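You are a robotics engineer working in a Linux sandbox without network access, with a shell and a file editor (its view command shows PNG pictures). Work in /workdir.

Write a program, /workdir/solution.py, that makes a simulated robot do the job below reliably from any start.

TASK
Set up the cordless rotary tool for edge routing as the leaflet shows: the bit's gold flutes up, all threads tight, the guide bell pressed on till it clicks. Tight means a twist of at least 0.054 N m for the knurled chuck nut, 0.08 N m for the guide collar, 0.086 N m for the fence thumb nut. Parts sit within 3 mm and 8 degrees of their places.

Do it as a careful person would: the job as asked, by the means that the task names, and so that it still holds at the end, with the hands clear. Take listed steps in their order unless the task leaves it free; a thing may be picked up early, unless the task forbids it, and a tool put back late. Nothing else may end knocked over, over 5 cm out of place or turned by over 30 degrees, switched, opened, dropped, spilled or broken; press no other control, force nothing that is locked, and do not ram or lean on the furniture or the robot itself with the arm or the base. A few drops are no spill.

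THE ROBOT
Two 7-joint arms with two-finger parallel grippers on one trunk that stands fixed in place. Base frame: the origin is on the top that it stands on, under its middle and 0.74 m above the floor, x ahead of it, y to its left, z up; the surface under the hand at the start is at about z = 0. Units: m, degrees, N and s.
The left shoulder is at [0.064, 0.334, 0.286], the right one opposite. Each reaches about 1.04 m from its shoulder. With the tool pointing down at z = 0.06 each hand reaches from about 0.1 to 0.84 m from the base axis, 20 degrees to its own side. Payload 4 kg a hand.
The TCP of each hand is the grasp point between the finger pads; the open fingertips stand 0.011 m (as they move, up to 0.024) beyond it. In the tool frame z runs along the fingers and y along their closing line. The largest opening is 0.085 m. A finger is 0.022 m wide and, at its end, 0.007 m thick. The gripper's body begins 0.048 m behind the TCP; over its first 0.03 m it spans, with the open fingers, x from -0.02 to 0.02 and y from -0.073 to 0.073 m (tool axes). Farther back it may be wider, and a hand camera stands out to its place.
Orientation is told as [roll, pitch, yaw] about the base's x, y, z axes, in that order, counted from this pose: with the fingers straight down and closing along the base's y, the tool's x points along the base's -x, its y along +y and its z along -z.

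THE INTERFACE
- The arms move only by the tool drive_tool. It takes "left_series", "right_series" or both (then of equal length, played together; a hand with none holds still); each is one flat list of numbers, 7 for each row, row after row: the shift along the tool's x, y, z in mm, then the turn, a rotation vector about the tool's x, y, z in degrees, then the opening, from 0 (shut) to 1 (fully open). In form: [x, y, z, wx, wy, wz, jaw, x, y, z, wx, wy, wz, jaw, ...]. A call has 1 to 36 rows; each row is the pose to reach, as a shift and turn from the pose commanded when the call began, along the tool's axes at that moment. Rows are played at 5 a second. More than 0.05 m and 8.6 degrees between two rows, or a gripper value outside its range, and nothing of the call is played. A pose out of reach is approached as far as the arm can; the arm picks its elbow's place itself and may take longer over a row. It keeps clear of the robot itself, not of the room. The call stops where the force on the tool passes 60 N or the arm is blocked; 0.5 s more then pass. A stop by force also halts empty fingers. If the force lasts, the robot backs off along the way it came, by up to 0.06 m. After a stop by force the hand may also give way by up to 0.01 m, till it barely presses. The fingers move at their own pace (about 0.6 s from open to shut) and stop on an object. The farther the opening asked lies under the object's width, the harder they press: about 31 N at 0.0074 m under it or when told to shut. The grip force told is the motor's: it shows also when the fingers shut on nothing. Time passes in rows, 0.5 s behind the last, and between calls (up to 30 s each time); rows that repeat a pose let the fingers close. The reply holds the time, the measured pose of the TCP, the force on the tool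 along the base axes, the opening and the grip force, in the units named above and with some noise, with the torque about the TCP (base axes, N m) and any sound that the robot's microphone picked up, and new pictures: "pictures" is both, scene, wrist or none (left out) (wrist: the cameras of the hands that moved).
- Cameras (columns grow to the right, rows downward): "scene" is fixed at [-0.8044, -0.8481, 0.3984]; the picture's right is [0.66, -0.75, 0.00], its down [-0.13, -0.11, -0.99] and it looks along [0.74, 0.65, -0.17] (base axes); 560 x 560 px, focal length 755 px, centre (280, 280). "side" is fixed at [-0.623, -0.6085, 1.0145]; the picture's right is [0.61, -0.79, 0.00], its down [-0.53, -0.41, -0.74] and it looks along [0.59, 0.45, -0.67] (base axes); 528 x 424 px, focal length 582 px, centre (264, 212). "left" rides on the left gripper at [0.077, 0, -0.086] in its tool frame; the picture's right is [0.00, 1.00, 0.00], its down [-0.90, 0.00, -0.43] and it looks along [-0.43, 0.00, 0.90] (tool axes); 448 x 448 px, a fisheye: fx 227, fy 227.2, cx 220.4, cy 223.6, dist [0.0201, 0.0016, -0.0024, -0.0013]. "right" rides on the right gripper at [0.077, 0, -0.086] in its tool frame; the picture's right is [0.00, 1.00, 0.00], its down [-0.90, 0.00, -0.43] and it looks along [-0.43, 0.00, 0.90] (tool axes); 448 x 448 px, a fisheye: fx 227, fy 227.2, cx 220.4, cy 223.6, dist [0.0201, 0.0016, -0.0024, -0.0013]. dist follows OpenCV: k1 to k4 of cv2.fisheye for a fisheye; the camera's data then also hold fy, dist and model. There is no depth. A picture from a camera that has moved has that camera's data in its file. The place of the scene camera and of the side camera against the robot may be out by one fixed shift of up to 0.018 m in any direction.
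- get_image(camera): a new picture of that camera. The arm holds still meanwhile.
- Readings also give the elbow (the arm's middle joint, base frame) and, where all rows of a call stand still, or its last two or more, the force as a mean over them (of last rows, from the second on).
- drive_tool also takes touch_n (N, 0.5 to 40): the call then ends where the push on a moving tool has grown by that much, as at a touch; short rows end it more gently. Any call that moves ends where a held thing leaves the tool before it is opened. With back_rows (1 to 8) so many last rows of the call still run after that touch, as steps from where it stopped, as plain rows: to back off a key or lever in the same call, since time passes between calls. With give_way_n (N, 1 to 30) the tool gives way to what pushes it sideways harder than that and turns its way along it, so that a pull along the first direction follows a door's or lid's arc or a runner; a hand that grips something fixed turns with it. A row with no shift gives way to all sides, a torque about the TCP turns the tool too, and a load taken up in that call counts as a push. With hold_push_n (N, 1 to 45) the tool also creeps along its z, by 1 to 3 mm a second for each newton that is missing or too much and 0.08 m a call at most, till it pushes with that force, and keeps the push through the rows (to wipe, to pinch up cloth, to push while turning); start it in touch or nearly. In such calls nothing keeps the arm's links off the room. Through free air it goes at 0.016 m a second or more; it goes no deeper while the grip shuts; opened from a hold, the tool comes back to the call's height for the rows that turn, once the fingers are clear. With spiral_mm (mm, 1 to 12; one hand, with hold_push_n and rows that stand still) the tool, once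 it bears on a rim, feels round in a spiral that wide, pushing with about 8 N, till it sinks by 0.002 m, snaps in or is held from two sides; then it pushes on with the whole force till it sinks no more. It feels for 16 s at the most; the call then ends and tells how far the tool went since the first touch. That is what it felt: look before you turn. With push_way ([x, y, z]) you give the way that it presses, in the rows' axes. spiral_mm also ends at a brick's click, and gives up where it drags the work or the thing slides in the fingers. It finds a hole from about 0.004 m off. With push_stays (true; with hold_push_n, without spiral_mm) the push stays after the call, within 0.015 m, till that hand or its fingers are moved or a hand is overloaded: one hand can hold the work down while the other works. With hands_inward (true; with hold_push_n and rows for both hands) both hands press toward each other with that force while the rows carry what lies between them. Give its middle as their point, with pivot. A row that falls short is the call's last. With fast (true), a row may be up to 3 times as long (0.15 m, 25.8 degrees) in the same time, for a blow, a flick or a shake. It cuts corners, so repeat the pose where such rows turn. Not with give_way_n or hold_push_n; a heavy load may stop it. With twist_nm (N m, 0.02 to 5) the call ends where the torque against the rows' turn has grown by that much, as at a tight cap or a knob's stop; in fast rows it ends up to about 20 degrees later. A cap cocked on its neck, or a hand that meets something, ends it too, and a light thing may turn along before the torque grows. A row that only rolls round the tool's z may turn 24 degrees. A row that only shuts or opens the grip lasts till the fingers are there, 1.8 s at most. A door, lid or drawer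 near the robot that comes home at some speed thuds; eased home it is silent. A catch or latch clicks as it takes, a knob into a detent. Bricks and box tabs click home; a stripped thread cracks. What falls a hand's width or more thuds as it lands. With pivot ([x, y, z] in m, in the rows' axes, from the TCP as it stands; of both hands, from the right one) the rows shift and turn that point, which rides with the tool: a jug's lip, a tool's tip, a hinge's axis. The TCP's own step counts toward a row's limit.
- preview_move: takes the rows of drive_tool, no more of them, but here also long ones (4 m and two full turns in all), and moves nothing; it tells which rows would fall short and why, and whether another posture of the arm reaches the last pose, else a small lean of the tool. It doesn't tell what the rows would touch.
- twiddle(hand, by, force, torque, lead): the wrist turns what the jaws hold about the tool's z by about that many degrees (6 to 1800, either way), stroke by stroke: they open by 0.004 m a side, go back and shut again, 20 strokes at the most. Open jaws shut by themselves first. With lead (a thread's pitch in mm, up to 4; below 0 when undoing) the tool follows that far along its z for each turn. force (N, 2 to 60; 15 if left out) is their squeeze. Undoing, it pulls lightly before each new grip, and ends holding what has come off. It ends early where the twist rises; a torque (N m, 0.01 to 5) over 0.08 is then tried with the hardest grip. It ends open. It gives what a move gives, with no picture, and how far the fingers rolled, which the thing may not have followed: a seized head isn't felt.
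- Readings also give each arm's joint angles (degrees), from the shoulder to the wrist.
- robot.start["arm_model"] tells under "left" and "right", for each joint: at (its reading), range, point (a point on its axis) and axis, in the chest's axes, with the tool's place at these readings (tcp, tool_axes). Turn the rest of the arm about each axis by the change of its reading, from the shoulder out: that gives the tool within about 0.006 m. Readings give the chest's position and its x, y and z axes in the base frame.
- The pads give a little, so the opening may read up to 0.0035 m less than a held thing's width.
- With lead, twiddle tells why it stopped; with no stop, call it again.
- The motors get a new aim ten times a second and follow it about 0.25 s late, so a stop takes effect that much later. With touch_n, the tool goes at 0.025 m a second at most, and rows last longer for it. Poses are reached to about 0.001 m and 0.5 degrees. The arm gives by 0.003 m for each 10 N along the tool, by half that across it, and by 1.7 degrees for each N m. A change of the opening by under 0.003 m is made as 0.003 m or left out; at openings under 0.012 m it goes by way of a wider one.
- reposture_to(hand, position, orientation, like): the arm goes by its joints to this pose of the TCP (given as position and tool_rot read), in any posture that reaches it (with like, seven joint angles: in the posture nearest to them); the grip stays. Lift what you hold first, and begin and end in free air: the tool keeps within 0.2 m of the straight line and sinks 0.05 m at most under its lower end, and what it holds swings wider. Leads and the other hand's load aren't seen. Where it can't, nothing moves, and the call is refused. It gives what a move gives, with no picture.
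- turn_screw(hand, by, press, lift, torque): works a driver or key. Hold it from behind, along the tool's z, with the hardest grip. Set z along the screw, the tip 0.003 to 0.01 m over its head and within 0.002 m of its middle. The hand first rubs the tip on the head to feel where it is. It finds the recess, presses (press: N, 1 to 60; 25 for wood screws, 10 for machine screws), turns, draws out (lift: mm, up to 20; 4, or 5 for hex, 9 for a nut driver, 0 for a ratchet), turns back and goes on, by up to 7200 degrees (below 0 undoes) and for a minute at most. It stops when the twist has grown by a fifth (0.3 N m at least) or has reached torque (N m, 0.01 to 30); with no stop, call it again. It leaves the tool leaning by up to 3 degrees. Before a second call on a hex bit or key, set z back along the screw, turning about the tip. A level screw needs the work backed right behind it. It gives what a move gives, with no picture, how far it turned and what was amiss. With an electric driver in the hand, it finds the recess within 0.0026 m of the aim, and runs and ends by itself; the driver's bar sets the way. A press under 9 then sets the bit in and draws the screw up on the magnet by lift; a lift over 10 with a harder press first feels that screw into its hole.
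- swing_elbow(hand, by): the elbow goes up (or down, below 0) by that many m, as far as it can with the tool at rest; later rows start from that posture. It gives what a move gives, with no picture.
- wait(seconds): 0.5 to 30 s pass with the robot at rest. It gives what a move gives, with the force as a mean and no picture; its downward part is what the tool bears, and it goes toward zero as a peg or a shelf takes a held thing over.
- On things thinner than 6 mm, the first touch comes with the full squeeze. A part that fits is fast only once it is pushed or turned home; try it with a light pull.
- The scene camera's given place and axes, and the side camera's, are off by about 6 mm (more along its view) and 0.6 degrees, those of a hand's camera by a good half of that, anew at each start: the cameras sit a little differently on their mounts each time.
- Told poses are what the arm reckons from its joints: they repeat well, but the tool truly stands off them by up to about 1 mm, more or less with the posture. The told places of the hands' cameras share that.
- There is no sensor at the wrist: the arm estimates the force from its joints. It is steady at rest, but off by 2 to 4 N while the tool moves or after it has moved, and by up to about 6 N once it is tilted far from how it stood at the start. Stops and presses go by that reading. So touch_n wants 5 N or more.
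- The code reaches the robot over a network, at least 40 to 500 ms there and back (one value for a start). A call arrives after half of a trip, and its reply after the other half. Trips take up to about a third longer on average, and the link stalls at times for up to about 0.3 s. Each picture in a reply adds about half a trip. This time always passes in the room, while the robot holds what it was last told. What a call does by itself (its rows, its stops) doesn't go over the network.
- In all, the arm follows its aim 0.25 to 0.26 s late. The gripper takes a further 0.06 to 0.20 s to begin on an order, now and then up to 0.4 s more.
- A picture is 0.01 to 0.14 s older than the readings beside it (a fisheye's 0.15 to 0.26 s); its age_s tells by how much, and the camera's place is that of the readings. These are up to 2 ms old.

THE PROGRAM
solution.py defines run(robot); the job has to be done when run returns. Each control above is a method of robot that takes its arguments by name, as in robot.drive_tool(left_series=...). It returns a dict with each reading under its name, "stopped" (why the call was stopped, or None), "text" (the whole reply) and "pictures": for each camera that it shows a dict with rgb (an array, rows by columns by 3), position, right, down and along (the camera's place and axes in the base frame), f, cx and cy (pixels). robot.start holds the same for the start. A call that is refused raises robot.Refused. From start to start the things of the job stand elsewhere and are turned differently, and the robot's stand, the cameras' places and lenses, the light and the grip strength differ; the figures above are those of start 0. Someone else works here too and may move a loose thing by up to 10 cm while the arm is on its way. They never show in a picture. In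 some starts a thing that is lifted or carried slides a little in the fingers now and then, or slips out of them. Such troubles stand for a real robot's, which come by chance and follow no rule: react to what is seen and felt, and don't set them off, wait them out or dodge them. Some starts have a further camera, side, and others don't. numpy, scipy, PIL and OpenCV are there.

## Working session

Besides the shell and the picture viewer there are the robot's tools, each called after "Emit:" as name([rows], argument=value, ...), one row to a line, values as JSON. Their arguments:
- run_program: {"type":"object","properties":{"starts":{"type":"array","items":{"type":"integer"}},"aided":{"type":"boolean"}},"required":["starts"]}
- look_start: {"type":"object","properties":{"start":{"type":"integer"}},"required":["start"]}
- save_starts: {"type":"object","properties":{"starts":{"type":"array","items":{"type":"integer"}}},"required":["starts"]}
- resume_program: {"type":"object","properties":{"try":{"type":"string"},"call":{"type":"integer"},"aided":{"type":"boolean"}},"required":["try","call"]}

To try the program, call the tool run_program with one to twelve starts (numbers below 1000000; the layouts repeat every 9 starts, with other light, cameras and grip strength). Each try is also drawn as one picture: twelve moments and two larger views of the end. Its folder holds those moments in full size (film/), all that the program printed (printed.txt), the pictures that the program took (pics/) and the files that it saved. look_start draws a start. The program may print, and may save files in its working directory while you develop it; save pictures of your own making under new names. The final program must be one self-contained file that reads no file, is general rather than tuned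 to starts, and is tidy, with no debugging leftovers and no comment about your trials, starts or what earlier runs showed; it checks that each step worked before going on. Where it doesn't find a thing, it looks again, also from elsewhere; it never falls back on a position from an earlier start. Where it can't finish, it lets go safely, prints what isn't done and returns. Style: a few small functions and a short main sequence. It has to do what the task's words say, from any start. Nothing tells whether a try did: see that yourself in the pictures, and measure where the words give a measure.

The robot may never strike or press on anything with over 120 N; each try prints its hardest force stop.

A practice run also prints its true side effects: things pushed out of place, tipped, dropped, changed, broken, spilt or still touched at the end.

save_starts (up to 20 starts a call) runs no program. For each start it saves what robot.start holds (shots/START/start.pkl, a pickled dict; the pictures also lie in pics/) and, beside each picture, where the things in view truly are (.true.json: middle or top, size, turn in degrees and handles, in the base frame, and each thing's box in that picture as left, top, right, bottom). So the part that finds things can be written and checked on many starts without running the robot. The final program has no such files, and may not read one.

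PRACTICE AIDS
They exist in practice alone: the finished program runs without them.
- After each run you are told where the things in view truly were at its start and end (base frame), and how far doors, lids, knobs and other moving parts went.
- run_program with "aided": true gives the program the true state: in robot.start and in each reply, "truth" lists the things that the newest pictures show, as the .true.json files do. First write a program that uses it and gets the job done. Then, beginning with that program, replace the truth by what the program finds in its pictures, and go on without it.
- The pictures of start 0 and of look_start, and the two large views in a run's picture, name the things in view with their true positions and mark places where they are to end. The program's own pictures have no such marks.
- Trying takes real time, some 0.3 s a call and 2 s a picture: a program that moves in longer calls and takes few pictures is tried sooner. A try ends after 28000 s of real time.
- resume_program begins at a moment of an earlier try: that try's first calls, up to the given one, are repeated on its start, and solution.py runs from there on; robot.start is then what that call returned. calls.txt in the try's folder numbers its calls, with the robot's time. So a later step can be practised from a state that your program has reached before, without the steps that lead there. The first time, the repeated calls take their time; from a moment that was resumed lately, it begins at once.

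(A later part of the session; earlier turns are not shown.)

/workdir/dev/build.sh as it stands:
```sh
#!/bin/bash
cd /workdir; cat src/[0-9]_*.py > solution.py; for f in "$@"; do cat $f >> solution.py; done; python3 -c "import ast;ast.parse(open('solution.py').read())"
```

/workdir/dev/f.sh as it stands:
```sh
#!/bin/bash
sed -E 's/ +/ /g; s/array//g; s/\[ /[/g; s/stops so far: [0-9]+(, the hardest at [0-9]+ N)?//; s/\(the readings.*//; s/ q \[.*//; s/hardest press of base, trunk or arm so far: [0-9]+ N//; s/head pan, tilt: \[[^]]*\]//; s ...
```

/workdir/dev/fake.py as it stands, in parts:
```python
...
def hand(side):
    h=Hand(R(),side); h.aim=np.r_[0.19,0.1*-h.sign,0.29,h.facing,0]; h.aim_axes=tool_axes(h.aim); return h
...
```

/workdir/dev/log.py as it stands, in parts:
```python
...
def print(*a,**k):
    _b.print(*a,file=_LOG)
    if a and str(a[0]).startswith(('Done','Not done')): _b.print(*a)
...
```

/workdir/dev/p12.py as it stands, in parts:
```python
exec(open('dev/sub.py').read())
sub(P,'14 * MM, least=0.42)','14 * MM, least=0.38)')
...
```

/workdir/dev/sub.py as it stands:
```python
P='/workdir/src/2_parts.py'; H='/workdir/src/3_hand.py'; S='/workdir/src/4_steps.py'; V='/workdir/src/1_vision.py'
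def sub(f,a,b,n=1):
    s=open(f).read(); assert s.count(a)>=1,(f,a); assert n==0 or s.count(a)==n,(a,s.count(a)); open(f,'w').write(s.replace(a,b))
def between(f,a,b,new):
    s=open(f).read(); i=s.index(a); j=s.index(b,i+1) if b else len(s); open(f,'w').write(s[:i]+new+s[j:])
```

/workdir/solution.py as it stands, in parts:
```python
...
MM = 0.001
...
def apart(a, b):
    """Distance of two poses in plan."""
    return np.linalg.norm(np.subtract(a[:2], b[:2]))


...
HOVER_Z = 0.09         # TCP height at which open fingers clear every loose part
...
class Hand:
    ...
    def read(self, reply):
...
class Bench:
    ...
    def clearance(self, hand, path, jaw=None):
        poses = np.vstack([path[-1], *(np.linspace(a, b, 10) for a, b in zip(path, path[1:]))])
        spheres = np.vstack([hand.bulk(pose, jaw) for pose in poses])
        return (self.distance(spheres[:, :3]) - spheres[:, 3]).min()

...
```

```bash
cd /workdir; sed -n 431,834p src/4_steps.py
```

```text
    if abs(felt[2] - pose[2]) > 4.5 * MM:
        raise Unfinished("the collet is not felt where it was seen")
    return felt


def close_on_flats(hand, part, pose, grip):
    """Grips an eight-sided part by two flats, where the grip is narrowest."""
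    first, turned = (close_on(hand, part, grip_pose(part, pose, grip[3] + turn, grip[4])) for turn in (0, 22.5))
    if turned > first:
        close_on(hand, part, grip_pose(part, pose, *grip[3:]))


def take(hand, bench, part, pose, grip):
    """Closes the fingers on a part that the hand hovers over. Round one that lies, they press on the top meanwhile."""
    lying = part.tilt == 90
    hand.go(backed_off(grip, hand.aim[2]))
    hand.grip(part.jaw)
    hand.go(backed_off(grip, max(pose[2] + 0.033, grip[2] + 0.012)))
    if not shows_at(hand.look(), part, pose):
        raise Unfinished(f"the {part.name} has been moved")
    bench.failed_grips.append(grip)
    felt = feel_collet(hand, pose) if part is COLLET and bench.is_on_rack(pose[:3]) and not grip[4] else pose
    grip = shifted(grip, z=felt[2] - pose[2])
    if lying:
        hand.settle(shifted(grip, z=5 * MM))
    hand.ease(shifted(grip, z=-6 * MM) if lying else grip)
    if hand.position[2] > grip[2] + 3 * MM:
        raise Unfinished(f"something is in the way beside the {part.name}")
    if lying:
        hand.move(shifted(hand.aim, z=-1.5 * MM))
        hand.grip(0)
    elif part is COLLET:
        close_on_flats(hand, part, felt, grip)
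    else:
        close_on(hand, part, grip)
    if not fits_grip(hand, part):
        hand.grip(part.jaw)
        raise Unfinished(f"the fingers missed the {part.name}")
    bench.failed_grips.pop()
    hand.hold = hold_at(hand, part, pose, np.r_[pose[:3], hand.aim[3], tilt_along(pose, hand.aim[3])])


def carry(hand, bench, above):
    """Carries the held part low across the top, and lifts it only beside the tool."""
    over = np.r_[above[:3], hand.aim[3:]]
    for low in np.linspace(placed(over, z=hand.aim[2]), hand.aim, 25):
        route = [low, placed(low, z=above[2]), over, placed(over, heading=above[3]), above]
        if (apart(low, bench.shaft) > 0.08 + hand.hold.part.width
                and bench.clearance(hand, [hand.aim, *route[:2]], hand.width) > 8 * MM
                and hand.can_follow(route, hand.jaw)):
            return hand.follow(route)
    step_out(hand, bench, hand.width)
    hand.travel(above)


def seating(hand, bench, part, goal):
    """The goal for the held part, with a heading that suits the hand; None if it has to be gripped anew first."""
    hold = hand.hold
    goal = placed(goal, goal[2] + hold.part.height - part.height, goal[3] if part.turns else hand.facing)
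    if not hold.part.tilt:
        return goal if abs(hand.aim[4]) < 2 else None
    if not hold.frees_foot() or (part.turns and (hold.part.aside or hold.origin[4] < 0)):
        return None
    for turn in [0] if part.turns else sorted(range(-300, 301, 15), key=abs):
        path = [hold.hand_at(shifted(goal, z=rise, turn=turn)) for rise in (0.09, 0)]
        if (hand.can_turn_to(path[0][3]) and bench.clearance(hand, path) > 0.015
                and hand.can_follow([upright(path[0]), *path], hand.jaw)):
            return shifted(goal, turn=turn)
    return None


def peck(hand, goal, height):
    """Lowers the held part from a height over a goal until it rests; returns how far short of the goal that is."""
    hand.go(placed(hand.aim, z=hand.hold.hand_at(goal)[2] + height))
    hand.settle(hand.hold.hand_at(shifted(goal, z=height)))
    hand.lower(height + 4 * MM)
    feel_hold(hand)
    return held_pose(hand)[2] - goal[2]


def feel_into_place(hand, goal, entry):
    """Lowers the held part from entry above its goal until it rests there, feeling round where it catches."""
    height = entry + 4 * MM
    for x, y in np.multiply(PECKS, 1 + hand.hold.part.width / 0.04):
        short = peck(hand, shifted(goal, x, y), height)
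        if short < max(1.8 * MM, 0.3 * min(entry, 0.02)):
            return True
        height = short + 3 * MM
    return False


def feel_into_collet(hand, goal, entry):
    """The bit may have slid or tipped unseen. If it stops short, it has to sink far below a touch of the rim."""
    height, rim = entry + 0.02, 0
    if peck(hand, goal, height) < 2.5 * MM:
        return True
    for x, y in [(0, 2.5 * MM), *np.multiply(PECKS, (2, 0.8))]:
        short = peck(hand, shifted(goal, x, y), height)
        if short < rim - 0.8 * entry:
            return True
        rim = short if short > rim - 2 * MM else rim
        height = max(rim, entry) + 3 * MM
    return False


def seat(hand, bench, part, goal, entry):
    """Carries the held part over its goal, puts it in and lets go."""
    above = entry + (0.032 if part is BIT else 0.016) + (0.013 if hand.hold.part.tilt else 0)
    carry(hand, bench, hand.hold.hand_at(shifted(goal, z=above)))
    check_hold(hand)
    if not (feel_into_collet if part is BIT else feel_into_place)(hand, goal, entry):
        raise Unfinished(f"the {part.name} will not go in")
    let_go(hand)
    stand_up(hand)


def let_go(hand):
    hand.grip(hand.width + 0.01)
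    hand.hold = None


def stand_up(hand):
    """Lifts a leaning hand off what it has set down, as far as the wrist allows, and rights it as it rises on."""
    if abs(hand.aim[4]) > 2:
        clear = upright(shifted(hand.aim, z=0.08))
        hand.move(shifted(hand.aim, z=0.03))
        hand.go(clear)


def put_back(hand, bench):
    """Sets a part that the hand still holds down where it was, however it hangs in the fingers."""
    if hand.holds():
        above = hand.hold.hand_at(shifted(hand.hold.origin, z=0.03))
        if apart(above, hand.aim) > 5 * MM:
            step_out(hand, bench, hand.width)
            hand.travel(next(bench.open_places(hand, above, hand.width), above))
        hand.settle(above)
        hand.lower(0.034)
        let_go(hand)
    hand.hold = None


def free_spots(hand, bench, clutter):
    """Places on the bare top for the held part, the barest and nearest first."""
    origin, width = hand.hold.origin, hand.hold.part.width
    patch, steps = np.linspace(-1, 1, 11) * (width / 2 + 0.022), np.arange(-0.28, 0.29, 0.02)

    def cost(place):
        on_the_way = [clutter.under(point, patch) for point in np.linspace(origin, place, 12)]
        return 10 * on_the_way[-1] + apart(place, origin) * (1 + (5 if origin[4] else 50) * np.mean(on_the_way))

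    places = [placed(origin + [x, y, 0, 0, 0], z=0.05) for x, y in product(steps, steps)]
    return sorted((place for place in places if 0.3 < apart(place, hand.shoulder) < 0.68
                   and bench.distance(place[:3]) > 0.08 and clutter.under(place, patch) < 0.3), key=cost)


def ways_down(hand, spot_at):
    """Ways to set the held part down at a spot, standing if the hold allows it: its pose, and the hand's route."""
    hold, part = hand.hold, hand.hold.part
    tilt, back = 0 if hold.can_stand() else hold.origin[4], 180 * (hold.origin[4] < 0)
    headings = hand.ahead + np.arange(-150, 151, 20) if part.tilt else [hold.origin[3]]
    for heading in sorted(headings, key=lambda heading: abs(wrapped(heading + back - hand.facing))):
        down = hold.hand_at(np.r_[spot_at[:2], part.lies if tilt else part.height, heading, tilt])
        down[2] = max(down[2], tip_depth(down[4]))
        above = placed(down, z=hand.aim[2])
        turning = [np.r_[above[:3], hand.aim[3:]], upright(placed(above, heading=hand.aim[3])), upright(above)]
        yield np.r_[spot_at[:2], part.lies if tilt else 0, heading + back, part.tilt if tilt else 0], [
            *(turning if part.tilt else []), above, down]


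def plan_set_down(hand, bench, clutter):
    """A clear route that takes the held part to the bare top, where the next grip can take it upright."""
    part = hand.hold.part
    length, width = np.linspace(-1, 1, 11) * [[part.height if part.tilt else 0], [part.jaw / 2 + 0.01]]
    for tallest, spot_at in product((0.075, 0.037), free_spots(hand, bench, clutter)):
        for pose, route in ways_down(hand, spot_at):
            down = route[-1]
            if (clutter.under(pose, length, width) < 0.15 and crowding(hand, clutter, down, tallest) < 0.15
                    and bench.clearance(hand, [backed_off(down, 0.1), down], part.jaw) > 7 * MM
                    and bench.clearance(hand, [hand.aim, *route], hand.width) > 2 * MM
                    and (not pose[4] or any(way_to(hand, bench, part, grip, 0.015)
                                            for grip in righting_grips(hand, bench, part, pose, clutter, 0.1)))
                    and hand.can_follow([*route, route[-2], upright(route[-2]), hand.risen(upright(down))], hand.jaw)):
                return route
    raise Unfinished(f"there is no room to set the {part.name} down")


def set_aside(hand, bench, clutter):
    """Takes the held part to a free place."""
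    *route, down = plan_set_down(hand, bench, clutter)
    hand.follow(route, stride=0.015)
    feel_hold(hand)
    hand.ease(shifted(down, z=-4 * MM))
    let_go(hand)
    stand_up(hand)


def draw_back(hand, bench, height):
    """Draws the hand back along its fingers, and stands it upright where there is room for that."""
    hand.rise(height, stride=0.015)
    if abs(hand.aim[4]) > 2 and bench.clearance(hand, [hand.aim, upright(hand.aim)], hand.width) > 4 * MM:
        hand.go(upright(hand.aim))


def pick_fallen(hand, bench, shape, pose, clutter):
    grip, _ = reach_for(hand, bench, shape, pose, clutter, fallen_grips(hand, bench, shape, pose, clutter))
    take(hand, bench, shape, pose, grip)


def pick_upended(hand, bench, part, pose, clutter):
    """Grips a part that stands on its head with a leaning hand, which lays it on its side by leaning the other way."""
    grips = standing_grips(hand, part, pose, [[35], [25], [15], [0]])
    grip, _ = reach_for(hand, bench, part, pose, clutter, grips)
    take(hand, bench, replace(part, glare=0.2), pose, grip)
    lying = FALLEN[part][0]
    origin = np.r_[pose[:2], part.height - lying.height, hand.aim[3]]
    hand.hold = hold_at(hand, lying, np.r_[origin, 180], np.r_[origin, 125 - grip[4]])


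def pick_standing(hand, bench, part, guess, clutter):
    grip, looks = reach_for(hand, bench, part, guess, clutter, standing_grips(hand, part, guess))
    views = look_from(hand, looks)
    pose = measure(hand, part, guess, views)
    if part is THUMB_NUT and shows_neck(views, pose):
        pick_upended(hand, bench, part, pose, clutter)
    else:
        heading = grip[3] + part.turns * wrapped(pose[3] - guess[3])
        take(hand, bench, part, pose, grip_pose(part, pose, heading, grip[4]))


def lift(hand, bench):
    """Lifts the held part off its place. A standing one that a leaning hand holds goes just above the top."""
    if hand.hold.part.tilt:
        hover = hover_over(hand.hold.part, hand.aim)
        hand.go(shifted(hand.aim, z=0.01), stride=0.003)
        hand.go(hover, stride=0.015)
        draw_back(hand, bench, 0)
    elif abs(hand.aim[4]) > 2:
        hand.go(shifted(hand.aim, z=5 * MM), stride=0.003)
    else:
        hand.go(shifted(hand.aim, z=0.03), stride=0.005)
        check_hold(hand)
    feel_hold(hand)


def pick(hand, bench, part, attempt):
    """Finds a part, standing or fallen, and lifts it. Returns the clutter round it."""
    draw_back(hand, bench, HOVER_Z)
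    step_out(hand, bench, FULL_OPENING)
    hand.rise(0.12)
    hand.grip(FULL_OPENING)
    shape, pose, views = find_part(hand, bench, part, attempt)
    clutter = Clutter(survey(hand, SURVEYS[hand.side][0]) if shape.tilt else views, pose, bench.is_mostly_bare)
    (pick_fallen if shape.tilt else pick_standing)(hand, bench, shape, pose, clutter)
    lift(hand, bench)
    return clutter


def bring(hand, bench, part, goal, entry, attempt):
    """Fetches a part and seats it. One that is held awkwardly is only set down in the open: then False."""
    clutter = pick(hand, bench, part, attempt)
    place = seating(hand, bench, part, goal)
    if place is None:
        set_aside(hand, bench, clutter)
    else:
        seat(hand, bench, part, place, entry)
    return place is not None


def recover(hand, bench, part, goal):
    """Empties the hand after some trouble; True if the part rests at its goal all the same."""
    put_back(hand, bench)
    if hand.aim[2] < goal[2] - 0.03 or apart(hand.aim, goal) > 0.05:
        return False
    stand_up(hand)
    return sight_on_tool(hand, part, goal, 4.5 * MM) is not None


def fit(hand, bench, part, goal, entry, fasten=None):
    """Seats a part at its goal and has it fastened, which tells where it then belongs. Returns its pose there."""
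    troubled = False
    for attempt in range(14):
        seated = False
        try:
            seated = troubled and recover(hand, bench, part, goal)
            troubled = False
            if seated or bring(hand, bench, part, goal, entry, attempt):
                return inspect(hand, part, fasten() if fasten else goal)
        except Unfinished as trouble:
            print(f"Trying again: {trouble}.")
            if seated and not fasten:
                break
            troubled = True
    raise Unfinished(f"the {part.name} could not be put in its place")


# ---------------------------------------------------------------- the steps

def find_tool(hand, bench):
    """Finds the tool in its stand and the rack of small parts."""
    surveys = [[(0.19, -0.08, TRAVEL_Z, 180), (0.19, 0.05, TRAVEL_Z, 180)]] + SURVEYS[hand.side]
    for stand, _ in fixture_finds(hand, STAND, surveys, -90, turn=45):
        with suppress(Unfinished):
            shaft = calibrate(hand, SHAFT, placed(stand, z=SHAFT.height), SHAFT.height + 0.03)
            break
    rack, views = next(fixture_finds(hand, RACK, SURVEYS[hand.side], shaft[3], turn=90))
    bench.add_fixtures(shaft, fit_edges(views, RACK, rack, IN_PLAN[:, :4]))
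    bench.add_leaflet(views, rack[1])


def tighten(hand, part, goal, travel, lead, torque):
    """Screws a part down by travel to its goal, until a second try finds it tight too."""
    over, turned = placed(goal, hand.aim[2], hand.facing), 0
    hand.go(over)
    hand.grip(part.jaw)
    for _ in range(8):
        hand.go(placed(goal, goal[2] + part.reach + max(travel - turned / 360 * lead * MM, 0), hand.aim[3]))
        rolled, tight = hand.twiddle(720, torque, lead)
        if tight and rolled < 15:
            return goal
        if hand.width < part.width / 2:
            break
        turned += rolled
    raise Unfinished(f"the {part.name} does not come tight")


def screw_on(hand, bench, part, goal, entry, travel, lead, torque):
    """Sets a part on its thread and tightens it."""
    return fit(hand, bench, part, shifted(goal, z=travel), entry,
               partial(tighten, hand, part, goal, travel, lead, torque))


def press_bell(hand, goal):
    """Presses the bell's ring down with both fingertips until it clicks."""
    hand.rise(goal[2] + 0.03)
    hand.grip(0.041)
    hand.settle(shifted(goal, z=0.028))
    for _ in range(20):
        if re.search("snap|click", " ".join(hand.sounds)):
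            return goal
        if hand.push > 52:
            break
        hand.move(shifted(hand.aim, z=-2 * MM))
    raise Unfinished("the bell does not click")


def assemble(left, right, bench):
    """Does the leaflet's steps; yields each one's name before it begins."""
    yield "finding the tool"
    left.park()
    right.make_ready()
    find_tool(right, bench)
    shaft = bench.shaft
    yield "collet"
    with bench.minding(bench.rack, (0, 0, 28), (0, 0, 28), 3):  # the bit stands there meanwhile
        collet = fit(right, bench, COLLET, shifted(shaft, z=8 * MM), entry=12 * MM)
    yield "bit"
    tip = fit(right, bench, BIT, placed(collet, shaft[2] + 45 * MM), entry=21 * MM)
    yield "chuck nut"
    nut = screw_on(right, bench, CHUCK_NUT, placed((tip + shaft) / 2, shaft[2] + 13 * MM), entry=52 * MM,
                   travel=2.2 * MM, lead=0.8, torque=0.1)
    yield "guide collar"
    screw_on(right, bench, COLLAR, placed(nut, shaft[2] + 7.5 * MM), entry=67 * MM,
             travel=3.5 * MM, lead=2, torque=0.15)
    yield "guide bell"
    right.rise(0.35)
    right.park()
    bench.add_leaflet([right.look()], shaft[1] - 0.6)  # that of the next workplace
    left.make_ready()
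    nut = calibrate(left, CHUCK_TOP, placed(nut, shaft[2] + 13 * MM), shaft[2] + 0.065)
    bell = shifted(nut, z=26.5 * MM)
    left.sounds.clear()
    bell = fit(left, bench, BELL, shifted(bell, z=MM), entry=0.06, fasten=partial(press_bell, left, bell))
    bench.add(bell, (14, 0, 5), (43, 30, 20))
    yield "fence"
    fit(left, bench, FENCE, shifted(bell, x=32 * MM, z=10 * MM), entry=19 * MM)
    for name, y in (("first thumb nut", 20 * MM), ("second thumb nut", -20 * MM)):
        yield name
        screw_on(left, bench, THUMB_NUT, shifted(bell, 45 * MM, y, 24 * MM), entry=6 * MM,
                 travel=3.6 * MM, lead=0.7, torque=0.15)


def withdraw(hand, bench):
    """Sets down what the hand may still hold, and lifts it clear."""
    try:
        put_back(hand, bench)
        hand.rise(HOVER_Z)
        step_out(hand, bench, hand.width)
        hand.rise(0.35)
    except (Unfinished, hand.robot.Refused) as trouble:
        print(f"The {hand.side} hand stays where it is: {trouble}.")


def run(robot):
    left, right, bench = Hand(robot, "left"), Hand(robot, "right"), Bench()
    step = None
    try:
        for step in assemble(left, right, bench):
            print(f"Step: {step}")
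        print("Done: the tool is set up for edge routing.")
    except (Unfinished, robot.Refused) as trouble:
        print(f"Not done: {step}, and the steps after it ({trouble}).")
    for hand in (left, right):
        withdraw(hand, bench)
```

```bash
cd /workdir; cat src/1_vision.py src/2_parts.py
```

```text
"""Sets up the cordless rotary tool for edge routing, in the leaflet's order.

The right hand fits the collet, bit, chuck nut and collar, the left hand the bell, fence and thumb nuts.
Things are found with the hand cameras, by matching their outlines at their known heights.
A pose is [x, y, z, heading] in m and degrees; a fifth figure tells how far the thing leans toward its heading.
A hand's heading is the side on which its camera stands out.
"""
import re
from contextlib import contextmanager, suppress
from copy import copy
from dataclasses import dataclass, replace
from functools import partial
from itertools import product

import cv2
import numpy as np
from scipy.optimize import least_squares
from scipy.spatial import ConvexHull
from scipy.spatial.transform import Rotation

MM = 0.001
SILHOUETTE_POINTS = 48


class Unfinished(Exception):
    """A step could not be done."""


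# ---------------------------------------------------------------- poses and outlines

def spin(heading, tilt=0.0):
    """Axes with that heading, tipped over toward it by tilt."""
    return Rotation.from_euler("ZY", [heading, tilt], degrees=True).as_matrix()


def shifted(pose, x=0.0, y=0.0, z=0.0, turn=0.0):
    """The pose moved along its own axes."""
    return np.r_[pose[:3] + spin(pose[3]) @ [x, y, z], pose[3] + turn, pose[4:]]


def placed(pose, z=None, heading=None):
    """The pose with another height or heading."""
    return np.r_[pose[:2], pose[2] if z is None else z, pose[3] if heading is None else heading, pose[4:]]


def apart(a, b):
    """Distance of two poses in plan."""
    return np.linalg.norm(np.subtract(a[:2], b[:2]))


def is_within(points, pose, half_size):
    """Whether each point lies, in plan, in a rectangle round a pose."""
    return (np.abs((points - pose[:3]) @ spin(pose[3]))[..., :2] < half_size).all(axis=-1)


def wrapped(angle, middle=0.0):
    return (angle - middle + 180) % 360 - 180 + middle


def grid(centre, cells, cell):
    """Points of the level plane round centre, in rows along x."""
    steps = np.arange(-cells, cells + 1) * cell
    return np.dstack(np.meshgrid(steps, steps, 0, indexing="ij")) + centre[:3]


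def circle(radius, brighter=0, centre=(0, 0), arc=(0, 360), count=24, wall=0):
    """An outline: rows of [x, y, z, the way on in x, y, z, brighter, wall], anticlockwise, from sizes in mm.

    brighter is 1 where the outside is the brighter side, -1 where the inside is, 0 for either.
    wall is the height of a side face that looks like the top, so that its lower edge shows instead.
    """
    angles = np.radians(np.linspace(*arc, count, endpoint=False))
    rows = [(centre[0] + radius * x, centre[1] + radius * y, 0, -y, x, 0, brighter, wall)
            for x, y in zip(np.cos(angles), np.sin(angles))]
    return np.multiply(rows, [MM, MM, MM, 1, 1, 1, 1, MM])


def sides(corners, brighter=0, count=14, wall=0):
    """An outline along a chain of corners."""
    corners = np.array([(x, y, 0) for x, y in corners]) * MM
    return np.array([(*a + step * (b - a), *(b - a) / np.linalg.norm(b - a), brighter, wall * MM)
                     for a, b in zip(corners, corners[1:]) for step in np.linspace(0.08, 0.92, count)])


def box(back, front, half_width, brighter=0):
    return sides([(back, -half_width), (front, -half_width), (front, half_width),
                  (back, half_width), (back, -half_width)], brighter)


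def drum(radius, bottom, top, top_radius=None):
    """Corners of a round solid, from sizes in mm."""
    return np.vstack([circle(radius)[:, :3] + [0, 0, bottom * MM],
                      circle(top_radius or radius)[:, :3] + [0, 0, top * MM]])


def block(xs, ys, zs):
    return np.array(list(product(xs, ys, zs))) * MM


def silhouette(corners, brighter, eye, count=SILHOUETTE_POINTS):
    """The outline of a convex solid as it shows from eye."""
    rays = (corners - eye) @ Rotation.align_vectors(eye - corners.mean(0), [0, 0, 1])[0].as_matrix()
    hull = corners[ConvexHull(rays[:, :2] / rays[:, 2:]).vertices]
    ways = np.roll(hull, -1, axis=0) - hull
    lengths = np.linalg.norm(ways, axis=1)
    ends, marks = np.cumsum(lengths), (np.arange(count) + 0.5) / count * lengths.sum()
    side = np.searchsorted(ends, marks)
    way = (ways / lengths[:, None])[side]
    return np.c_[hull[side] + way * (marks - (ends - lengths)[side])[:, None], way, np.tile([brighter, 0], (count, 1))]


def laid(outline, pose, on=0.0):
    """An outline's points in the base frame, each taken on along its way by so much."""
    return (outline[:, :3] + on * outline[:, 3:6]) @ spin(*pose[3:]).T + pose[:3]


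def cast(outline, pose, eye):
    """An outline cast from eye on the level plane through the pose: rows of [x, y, outward x, outward y, brighter]."""
    rays = np.array([laid(outline, pose, on) - eye for on in (0, 0.1 * MM)])
    points, ahead = (eye - pose[:3] + rays * (pose[2] - eye[2]) / rays[..., 2:])[..., :2]
    way = (ahead - points) / np.linalg.norm(ahead - points, axis=1)[:, None]
    return np.c_[points, way[:, 1], -way[:, 0], outline[:, 6]]


# ---------------------------------------------------------------- pictures

class View:
    """A fisheye picture, and where it was taken. The mount is the camera's own shift and turn off its told place."""

    def __init__(self, picture, mount):
        self.rgb = picture["rgb"].astype(np.float32)
        self.focal = np.array([picture["f"], picture["fy"]])
        self.centre = np.array([picture["cx"], picture["cy"]])
        self.bend = [*picture["dist"][::-1], 1]
        self.told_position = np.array(picture["position"])
        self.told_axes = Rotation.from_matrix(np.c_[picture["right"], picture["down"], picture["along"]]).as_matrix()
        self.remount(mount)

    def remount(self, mount):
        self.position = self.told_position + self.told_axes @ mount[:3]
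        self.axes = self.told_axes @ Rotation.from_rotvec(mount[3:]).as_matrix()
        return self

    def toned(self, tone):
        """The same view, bright where it has that tone."""
        view = copy(self)
        view.rgb = np.dstack([(60 + 150 * tone(self.rgb)).clip(0)] * 3)
        return view

    def project(self, points):
        local = (points - self.position) @ self.axes
        aside = np.hypot(local[..., 0], local[..., 1]) + 1e-12
        angle = np.arctan2(aside, local[..., 2])
        scale = angle * np.polyval(self.bend, angle ** 2) / aside
        return local[..., :2] * scale[..., None] * self.focal + self.centre

    def at(self, pixels):
        return cv2.remap(self.rgb, pixels.astype(np.float32), None, cv2.INTER_CUBIC, borderMode=cv2.BORDER_REPLICATE)

    def plan(self, centre, cells, cell):
        """The level plane through centre as seen from above, and which of it lies in the picture."""
        pixels = self.project(grid(centre, cells, cell))
        return self.at(pixels).clip(0), np.linalg.norm(pixels - self.centre, axis=2) < 0.95 * self.focal[0]

    def pixel_size(self, point):
        return np.linalg.norm(point[:3] - self.position) / self.focal[0]


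def edge_fields(image, seen):
    """Edge directions of a plan, levelled in strength: two signed layers and two that ignore the sign."""
    gx, gy = np.gradient(cv2.GaussianBlur(np.sqrt(image), (0, 0), 1.0), axis=(0, 1))
    xx, yy, xy = (gx * gx).mean(2), (gy * gy).mean(2), (gx * gy).mean(2)
    power = xx + yy + 0.12 ** 2
    fields = np.dstack([gx.mean(2) / np.sqrt(power), gy.mean(2) / np.sqrt(power), (xx - yy) / power, 2 * xy / power])
    return fields * seen[..., None]


def outline_scores(fields, shape, margin, cell):
    """How well a cast outline fits the edge fields at each cell that lies margin cells inside them."""
    nx, ny, sign = shape[:, 2:].T
    weights = np.c_[sign * nx, sign * ny, (sign == 0) * (nx * nx - ny * ny), (sign == 0) * 2 * nx * ny]
    kernel = np.zeros((2 * margin + 1, 2 * margin + 1, 4), np.float32)
    np.add.at(kernel, tuple(np.rint(shape[:, :2] / cell).astype(int).T + margin), weights / len(shape))
    return cv2.matchTemplate(fields, kernel, cv2.TM_CCORR)


def patch_scores(tones, shape, margin, cell):
    """The same by a plan's tones, for cast silhouettes that are filled in one over the other."""
    kernel = np.zeros((2 * margin + 1, 2 * margin + 1), np.float32)
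    for piece in shape.reshape(-1, SILHOUETTE_POINTS, 5):
        corners = np.rint(16 * (piece[:, 1::-1] / cell + margin)).astype(np.int32)
        cv2.fillConvexPoly(kernel, corners, 1.0 if piece[0, 4] < 0 else -0.5, shift=4)
    return cv2.matchTemplate(tones, cv2.GaussianBlur(kernel, (0, 0), 1.0), cv2.TM_CCOEFF_NORMED).clip(0) ** 2


def goldness(image):
    return np.log((image[..., 0] + image[..., 1] + 16) / (2 * image[..., 2] + 16))


def darkness(image):
    return np.log(263 / (image.mean(2) + 8)) / 3


def excess(tones, inner, outer):
    """How much each spot's tone exceeds that of its surroundings; sizes in cells."""
    return cv2.GaussianBlur(tones, (0, 0), inner) - cv2.GaussianBlur(tones, (0, 0), outer)


def paleness(view, centre, cells, cell, radius):
    """A penalty for each cell round centre where a disc is no more golden than its surroundings."""
    margin = int(6 * radius / cell)
    gold = excess(goldness(view.plan(centre, cells + margin, cell)[0]), 0.6 * radius / cell, 3 * radius / cell)
    return np.clip(0.5 - 5 * gold[margin:-margin, margin:-margin], 0, 1)


def flute_scores(view, tip, cells, cell):
    """How much a thin gold rod seems to stand at each cell round tip, with its upper end at that height."""
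    layers = []
    for depth in np.linspace(1, 23, 12) * MM:
        image, seen = view.plan(tip[:3] - [0, 0, depth], cells, cell)
        layers.append(excess(goldness(image) * seen, MM / cell, 3 * MM / cell))
    return np.mean(layers, axis=0)


def trace(view, outline, pose, reach):
    """Where the picture's edges lie beside the outline: pixels, their normals and how sure each is."""
    pixels = view.project(laid(outline, pose))
    along = view.project(laid(outline, pose, 0.1 * MM)) - pixels
    along /= np.linalg.norm(along, axis=1)[:, None]
    across = np.c_[-along[:, 1], along[:, 0]]
    steps = np.arange(-reach - 0.5, reach + 0.55, 0.1)
    rays = pixels[:, None] + steps[:, None] * across[:, None]
    profiles = np.mean([view.at(rays + aside * along[:, None]) for aside in (-0.7, 0, 0.7)], axis=0)
    change = profiles[:, 10:] - profiles[:, :-10]
    sign = outline[:, 6:7]
    strength = np.where(sign != 0, change.mean(2) * sign, np.sqrt((change ** 2).mean(2)))
    best = strength.argmax(1)
    sure = np.clip(strength.max(1) / 12 - 0.3, 0, 1) * (best > 0) * (best < strength.shape[1] - 1)
    return pixels + steps[5 + best, None] * across, across, sure


def misfit(view, outline, edges, pose):
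    pixels, across, sure = edges
    return ((view.project(laid(outline, pose)) - pixels) * across).sum(1) * sure


class Clutter:
    """A map of how unlike the bare top each place round centre looks, from 0 to 1."""

    CELL, CELLS = 2 * MM, 150

    def __init__(self, views, centre, mostly_bare):
        self.centre = np.r_[centre[:2], 6 * MM]
        sample, maps = mostly_bare(grid(self.centre, self.CELLS, self.CELL)), []
        for view in views:
            image, seen = view.plan(self.centre, self.CELLS, self.CELL)
            tones = np.dstack([np.log(image.mean(2) + 8) / 0.5, goldness(image) / 0.2])
            maps.append(np.where(seen, np.linalg.norm(tones - np.median(tones[seen & sample], axis=0), axis=2), 1))
        self.map = np.clip(2 * np.min(maps, axis=0) - 1, 0, 1)

    def under(self, pose, xs, ys=None):
        """The mean over a grid of places, given in the pose's axes."""
        offsets = np.dstack(np.meshgrid(xs, xs if ys is None else ys)).reshape(-1, 2) @ spin(pose[3])[:2, :2].T
        cells = np.rint((pose[:2] + offsets - self.centre[:2]) / self.CELL).astype(int) + self.CELLS
        return self.map[tuple(cells.clip(0, 2 * self.CELLS).T)].mean()


# ---------------------------------------------------------------- the parts

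@dataclass(eq=False)
class Part:
    name: str
    outline: object       # of its top face; the bit has none and is told by its flutes
    height: float         # of that face above its foot
    width: float = 0.0    # between the fingers
    reach: float = 0.0    # height of the TCP above that face when gripping
    least: float = 0.6    # score from which it counts as seen
    glare: float = 0.0    # how much less than that a single close view may score
    turns: bool = False   # whether its heading matters
    gold: float = 0.0     # radius of a golden patch round its origin
    vague: float = 1.0    # how much less exactly than a plain ring its outline is found
    ahead: float = 0.0    # how far it is gripped from the middle of that face, along its heading
    solids: tuple = ()    # convex pieces, where it is told by their silhouettes instead
    faces: tuple = ()     # further level faces that help to tell it
    tilt: float = 0.0     # how far it has fallen over toward its heading
    spare: float = 0.01   # how much wider than it the fingers open
    stubby: bool = False  # whether it is so short that its patch of tone tells its heading better than its edges

    @property
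    def jaw(self):
        """The opening with which the fingers go round it."""
        return self.width + self.spare

    def edges(self, pose, eye):
        """The outline that shows from eye when the part has that pose."""
        eye = (eye - pose[:3]) @ spin(*pose[3:])
        if self.solids:
            far_first = sorted(self.solids, key=lambda solid: -np.linalg.norm(solid[0].mean(0) - eye))
            return np.vstack([silhouette(*solid, eye) for solid in far_first])
        outline = self.outline.copy()
        outline[:, 2] -= outline[:, 7] * (np.cross(eye - outline[:, :3], outline[:, 3:6])[:, 2] > 0)
        return outline


def rings(hole, rim, brighter=0):
    return np.vstack([circle(hole, 1), circle(rim, brighter)])


STAND = Part("tool stand", np.vstack([box(-42, 42, 42, -1), box(-23, 23, 23, 1)]), 46 * MM, least=0.42, turns=True,
             faces=(Part("foot plate", box(-65, 65, 41, -1), 6 * MM), Part("tool body", circle(21.5, 1), 113 * MM)))
RACK = Part("rack", box(-85, 85, 20, -1), 12 * MM, turns=True)
LEAFLET = Part("leaflet", None, 0.0, turns=True, solids=[(block((0, 2), (-210, 210), (0, 100)), 0)])
SHAFT = Part("tool shaft", rings(2.7, 4.1, -1), 167 * MM)
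COLLET = Part("collet", rings(1.8, 3.5), 20 * MM, 7 * MM, 17.8 * MM, least=0.5, gold=3.5 * MM)
BIT = Part("bit", None, 58 * MM, 3.2 * MM, -8 * MM, least=0.15)
CHUCK_NUT = Part("chuck nut", rings(1.7, 5.9), 22 * MM, 15 * MM, 8 * MM, least=0.62, glare=0.14)
CHUCK_TOP = replace(CHUCK_NUT, outline=circle(5.9, -1, count=36), glare=0.02)
COLLAR = Part("guide collar", rings(10, 13.6), 33 * MM, 30 * MM, 3 * MM, least=0.5, glare=0.1)
BELL = Part("guide bell", np.vstack([circle(29, arc=(55, 310), count=32, wall=3), circle(19, count=32),
                                     sides([(21, -29), (56, -29), (56, 29), (21, 29)], wall=3)]),
            53 * MM, 58 * MM, -3 * MM, least=0.52, turns=True, vague=2, ahead=11.5 * MM)
FENCE = Part("fence", np.vstack([circle(2.45, 1, (13, side), count=12) for side in (-20, 20)] + [box(-19, 24, 29, -1)]),
             10 * MM, 58 * MM, 11 * MM, turns=True)
FENCE_TOP = replace(FENCE, outline=box(-19, 24, 29, -1), vague=8)
THUMB_NUT = Part("thumb nut", rings(2, 7.6), 14 * MM, 16 * MM, 12.5 * MM, least=0.52, gold=7.6 * MM)
THUMB_NECK = Part("thumb nut's neck", circle(4.5), 14 * MM, least=0.38)  # shows only when the nut is upside down
ON_TOOL = {CHUCK_NUT: CHUCK_TOP, FENCE: FENCE_TOP}  # parts whose holes are filled once they are fitted


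@dataclass(eq=False)
class Fallen(Part):
    """A part that has fallen over. Its origin is on its axis, and the TCP's place is told from there."""
    tone: object = goldness   # by which it stands out from the top
    lies: float = 0.0         # height of its origin above the top
    aside: float = 0.0        # how far it is gripped to the left of its origin
    floor: float = 1.5 * MM   # how near to its foot the fingertips may come
    askew: float = 0.0        # how far off its axis the hand may be turned, to grip it just for moving it
    slides: tuple = (0,)      # how far from the usual place it may be gripped for that
    leans: tuple = (27, -35)  # of a hand that is to right it, turned as it is and the other way


def fallen(part, tilt, lies, height, solids, **changes):
    """A part on its side, from its pieces' heights above its foot, and the heights of its origin. Sizes in mm."""
    solids = [(corners - [0, 0, height * MM], brighter) for corners, brighter in solids]
    shape = Fallen(part.name, None, height * MM, part.width, least=0.55, turns=True, solids=solids, tilt=tilt)
    return replace(shape, lies=lies * MM, **changes)


def bell_on_side(side):
    """The bell lying with its plate to the left (1) or right (-1). It is gripped by its upper stud."""
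    plate = np.vstack([drum(29, 50, 53), block((21, 56), (-29, 29), (50, 53))])
    solids = [(corners @ spin(90 * side).T, -1) for corners in (plate, drum(18, 17, 50, 25), drum(18, 0, 17))]
    return fallen(BELL, 78, 26, 38, solids, tone=darkness, least=0.45, width=4 * MM, spare=0.018,
                  ahead=-32 * MM, aside=45 * MM * side, reach=24 * MM, floor=54.5 * MM, leans=(29, -49))


SHORT = {"stubby": True, "least": 0.45, "spare": 0.02, "askew": 90, "slides": (0, -8 * MM, 8 * MM)}
FALLEN = {
    COLLET: [fallen(COLLET, 90, 3.3, 11, [(drum(3.5, 12, 20), -1), (drum(2.7, 0, 12), -1)], **SHORT)],
    BIT: [fallen(BIT, 90, 1.6, 46, [(drum(1.6, 34, 58), -1), (drum(1.6, 0, 34), 1)], floor=23 * MM,
                 least=0.7, spare=9 * MM, askew=30, slides=np.arange(0, -41, -8) * MM, leans=(38, -38))],
    CHUCK_NUT: [fallen(CHUCK_NUT, 90, 7.3, 9, [(drum(7.5, 0, 17), -1), (drum(6.2, 17, 22), 1)], **SHORT)],
    COLLAR: [fallen(COLLAR, 90, 15.5, 19, [(drum(15, 4, 33), -1), (drum(16.5, 0, 4), -1)], tone=darkness,
                    floor=6 * MM, **SHORT)],
    BELL: [Fallen(**{**vars(BELL), "tilt": 52}, tone=darkness, lies=47.6 * MM, leans=(16, -36)),
           bell_on_side(1), bell_on_side(-1)],
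    THUMB_NUT: [fallen(THUMB_NUT, 90, 7.8, 9, [(drum(8, 4, 14), -1), (drum(4.5, 0, 4), -1)],
                       leans=(34, -35), **SHORT)]}
IN_PLAN = np.diag([MM, MM, MM, 1, 1])[[0, 1, 3]]  # the ways in which a pose can change on a level plane


def score_maps(view, part, poses, cells, cell):
    """For each of the poses, which differ in heading, how well the part fits at each cell round it."""
    if part is BIT:
        yield flute_scores(view, poses[0], cells, cell)
        return
    shapes = [cast(part.edges(pose, view.position), pose, view.position) for pose in poses]
    margin = int(np.abs(np.vstack(shapes)[:, :2]).max() / cell) + 2
    image, seen = view.plan(poses[0], cells + margin, cell)
    fields, scores = (image[..., 0], patch_scores) if part.stubby else (edge_fields(image, seen), outline_scores)
    penalty = paleness(view, poses[0], cells, cell, part.gold) if part.gold else 0
    faces = [score_maps(view, face, [placed(pose, face.height) for pose in poses], cells, cell) for face in part.faces]
    for shape, *others in zip(shapes, *faces):
        yield np.mean([scores(fields, shape, margin, cell) - penalty, *others], axis=0)


def spot(views, part, guess, reach, turn=10, allowed=None):
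    """The best pose for a part near guess that all views agree on, and its score."""
    poses = [shifted(guess, turn=by) for by in (np.arange(-turn, turn + 1, 3) if part.turns else [0])]
    size = 0 if part is BIT else np.linalg.norm(part.edges(guess, views[0].position)[:, :3], axis=1).max()
    cell = max(0.5 * min(view.pixel_size(guess) for view in views), size / 45)
    cells = int(reach / cell) + 1
    points = grid(guess, cells, cell)
    barred = 10 * ~allowed(points) if allowed else 0
    finds = []
    for pose, *maps in zip(poses, *(score_maps(view, part, poses, cells, cell) for view in views)):
        least = np.min([cv2.dilate(scores, np.ones((3, 3))) for scores in maps], axis=0) - barred
        merit = least + np.mean(maps, axis=0)
        best = np.unravel_index(np.argmax(merit), merit.shape)
        finds.append((merit[best], np.r_[points[best], pose[3:]], least[best]))
    return max(finds, key=lambda find: find[0])[1:]


def fit_edges(views, part, pose, free):
    """The pose that fits the part's edges best, changed only in the ways that the rows of free give."""
    for search in (2.5, 1.8, 1.3):
        outlines = [part.edges(pose, view.position) for view in views]
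        traces = [(view, outline, trace(view, outline, pose, search)) for view, outline in zip(views, outlines)]
        step = least_squares(lambda x: np.hstack([misfit(*traced, pose + x @ free) for traced in traces]),
                             np.zeros(len(free)), loss="cauchy", f_scale=0.4).x
        pose = pose + step @ free
    return pose


def sight(view, part, guess, reach):
    """A part's pose as one close view shows it, or None where it isn't seen. Glare may hide its colour there."""
    pose, score = spot([view], replace(part, gold=0), guess, reach)
    if score < part.least - part.glare:
        return None
    return fit_edges([view], part, pose, np.diag([MM, MM, MM, 1])[:4 if part.turns else 2])


def shows_neck(views, guess):
    """Whether close views show a thumb nut standing on its head."""
    poses = [sight(view, THUMB_NUT, guess, 4 * MM) for view in views]
    scores = [spot([view], THUMB_NECK, pose, 0.4 * MM)[1] for view, pose in zip(views, poses) if pose is not None]
    return sum(scores) > THUMB_NECK.least * len(views)


def sight_held(view, part, guess):
    """The pose of a flat part that may have slid and tipped between the fingers, or None where it isn't seen."""
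    slides = [np.r_[shifted(guess, z=-drop * MM), tilt] for drop, tilt in product(range(0, 13, 3), range(-15, 16, 5))]
    pose, score = max((spot([view], part, slide, 8 * MM, turn=0) for slide in slides), key=lambda find: find[1])
    return fit_edges([view], part, pose, np.diag([MM, MM, MM, 0, 1])[[0, 1, 2, 4]]) if score >= part.least else None


def cross_flutes(views, guess):
    """Where the bit stands, from views of two sides, or None where it isn't seen."""
    cell, cells = 0.1 * MM, 140
    maps = np.array([flute_scores(view, guess, cells, cell)[90:-90, 90:-90] for view in views])
    row, column = np.unravel_index(np.argmax(maps.sum(0)), maps.shape[1:])
    if maps[:, row, column].min() < BIT.least:
        return None
    return guess + np.r_[(row - 50) * cell, (column - 50) * cell, 0, 0]


def spot_fallen(views, part, place, levels):
    """The way in which a part best seems to lie near a place, on one of the levels: shape, pose and score."""
    return max(((shape, *spot(views, shape, np.r_[place[:2], level + shape.lies, 0, shape.tilt],
                              8 * MM + part.width / 2, turn=180))
                for shape, level in product(FALLEN[part], levels)), key=lambda find: find[2])


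def suspects(views, part, allowed):
    """Places where a patch of the part's tone looks like the part fallen over, the likeliest first."""
    shape, cells, size = FALLEN[part][-1], 260, 1 + 0.3 * part.width / MM
    views = [view.toned(shape.tone) for view in views]
    centre = np.r_[np.mean([view.position[:2] for view in views], axis=0), shape.lies + 3 * MM]
    points, plans = grid(centre, cells, MM), [view.plan(centre, cells, MM) for view in views]
    patches = np.min([excess(image[..., 0], size, 3 * size) * seen for image, seen in plans], axis=0) * allowed(points)
    finds = []
    for _ in range(8):
        best = np.unravel_index(np.argmax(patches), patches.shape)
        finds.append((patches[best], spot_fallen(views, part, points[best], [3 * MM])[2], points[best]))
        patches[np.linalg.norm(points - points[best], axis=2) < 12 * MM + part.width / 2] = 0
    return [place for _, score, place in sorted(finds, key=lambda find: -find[0] * find[1]) if score > 0.4][:3]


def at_rest(part, shape, pose, level):
    """The height and tilt in which a fallen part rests at a pose. The long bit may reach over an edge."""
    if part is not BIT:
        return placed(pose, z=level(pose[:3]) + shape.lies)
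    along, slopes = np.linspace(0, part.height, 20) - shape.height, np.arange(-10, 11) / 20
    under = level(pose[:3] + np.outer(along, spin(pose[3])[:, 0]))
    heights = (under - np.outer(slopes, along)).max(axis=1)
    best = np.argmin(heights + slopes * along.mean())
    return np.r_[pose[:2], heights[best] + shape.lies, pose[3], 90 - np.degrees(np.arctan(slopes[best]))]


def sight_closely(views, part, place, level):
    """The shape and pose of a part that close views show near a place, standing or fallen over; or None."""
    upright, standing = max((spot(views, part, np.r_[place[:2], base + part.height, 0], part.width, turn=180)
                             for base in (0, RACK.height)), key=lambda find: find[1])
    views = [view.toned(FALLEN[part][0].tone) for view in views]
    shape, pose, score = spot_fallen(views, part, place, (0, RACK.height / 2, RACK.height))
    if standing > (0.62 if shape.stubby else max(score, 0.7)):
        return part, upright
    if score < shape.least:
        return None
    for _ in range(2):
        pose = at_rest(part, shape, pose, level)
        pose = spot(views, shape, pose, 6 * MM, turn=30)[0] if shape.stubby else fit_edges(views, shape, pose, IN_PLAN)
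    return shape, pose
```

```bash
cd /workdir; python3 - <<'E'
exec(open('dev/sub.py').read())
sub(S,'''    length, width = np.linspace(-1, 1, 11) * [[part.height if part.tilt else 0], [part.jaw / 2 + 0.01]]
''','''    length, width = np.linspace(-1, 1, 11) * [[part.height if part.tilt else 0], [part.jaw / 2 + 0.01]]
    least = min(bench.clearance(hand, [hand.aim], hand.width) - MM, 2 * MM)
''')
sub(S,'''bench.clearance(hand, [hand.aim, *route], hand.width) > 2 * MM''','''bench.clearance(hand, [hand.aim, *route], hand.width) > least''')
sub(S,'''        if apart(above, hand.aim) > 5 * MM:
            step_out''','''        if apart(above, hand.aim) > 5 * MM and hand.aim[2] > HOVER_Z + 0.03:  # a low hand goes back as it came
            step_out''')
sub(S,'range(14)','range(16)')
E
dev/build.sh; awk 'length>120' solution.py; python3 - <<'E'
import ast,re
src=open('/workdir/solution.py').read()
t=ast.parse(src)
names=[]
for n in ast.walk(t):
    if isinstance(n,(ast.FunctionDef,ast.ClassDef)): names.append(n.name)
    if isinstance(n,(ast.Import,ast.ImportFrom)): names+= [a.asname or a.name for a in n.names]
for n in t.body:
    if isinstance(n,ast.Assign):
        for tg in n.targets:
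            names+=[x.id for x in ast.walk(tg) if isinstance(x,ast.Name)]
for n in names:
    if len(re.findall(r'\b'+n+r'\b',src))<2: print('unused',n)
E
grep -n "open(\|truth\|save\|imwrite" solution.py; wc -l solution.py; cat dev/sum2.sh
```

```text
unused run
1598 solution.py
#!/bin/bash
# sum2.sh 046 [width]: trouble lines of each start
for d in /workdir/runs/$1_*; do echo "-- ${d##*/}"; grep "DROP\|Trying\|Done\|Not done\|Traceback\|Error\|leant\|passed its limit\|  hold .* \(90\|52\|78\) \|free place\|TRUE moved.*tilt [1-9][0-9]" $d/log.txt | /workdir/dev/f.sh 400 | sed -E 's/^ ?DROP #([0-9]+) (.*) leg (.) from.*/DROP#\1 \2 L\3/; s/Trying again: //; s/ TRUE moved [a-z ]+//; s/ yaw [-0-9.]+//; s/ hold [a-z ]+ ([0-9]+) .* lean ([-0-9]+).*/hold\1:\2/; s/ free place (#[0-9]+).*/aside\1/; s/the [a-z ]+ slipped out of the fingers./slip/; s/.*! (#[0-9]+).*(leant|passed its limit at [0-9]+).*/!\1 \2/' | uniq | tr '\n' ';' | cut -c1-${2:-600}; echo; done
```

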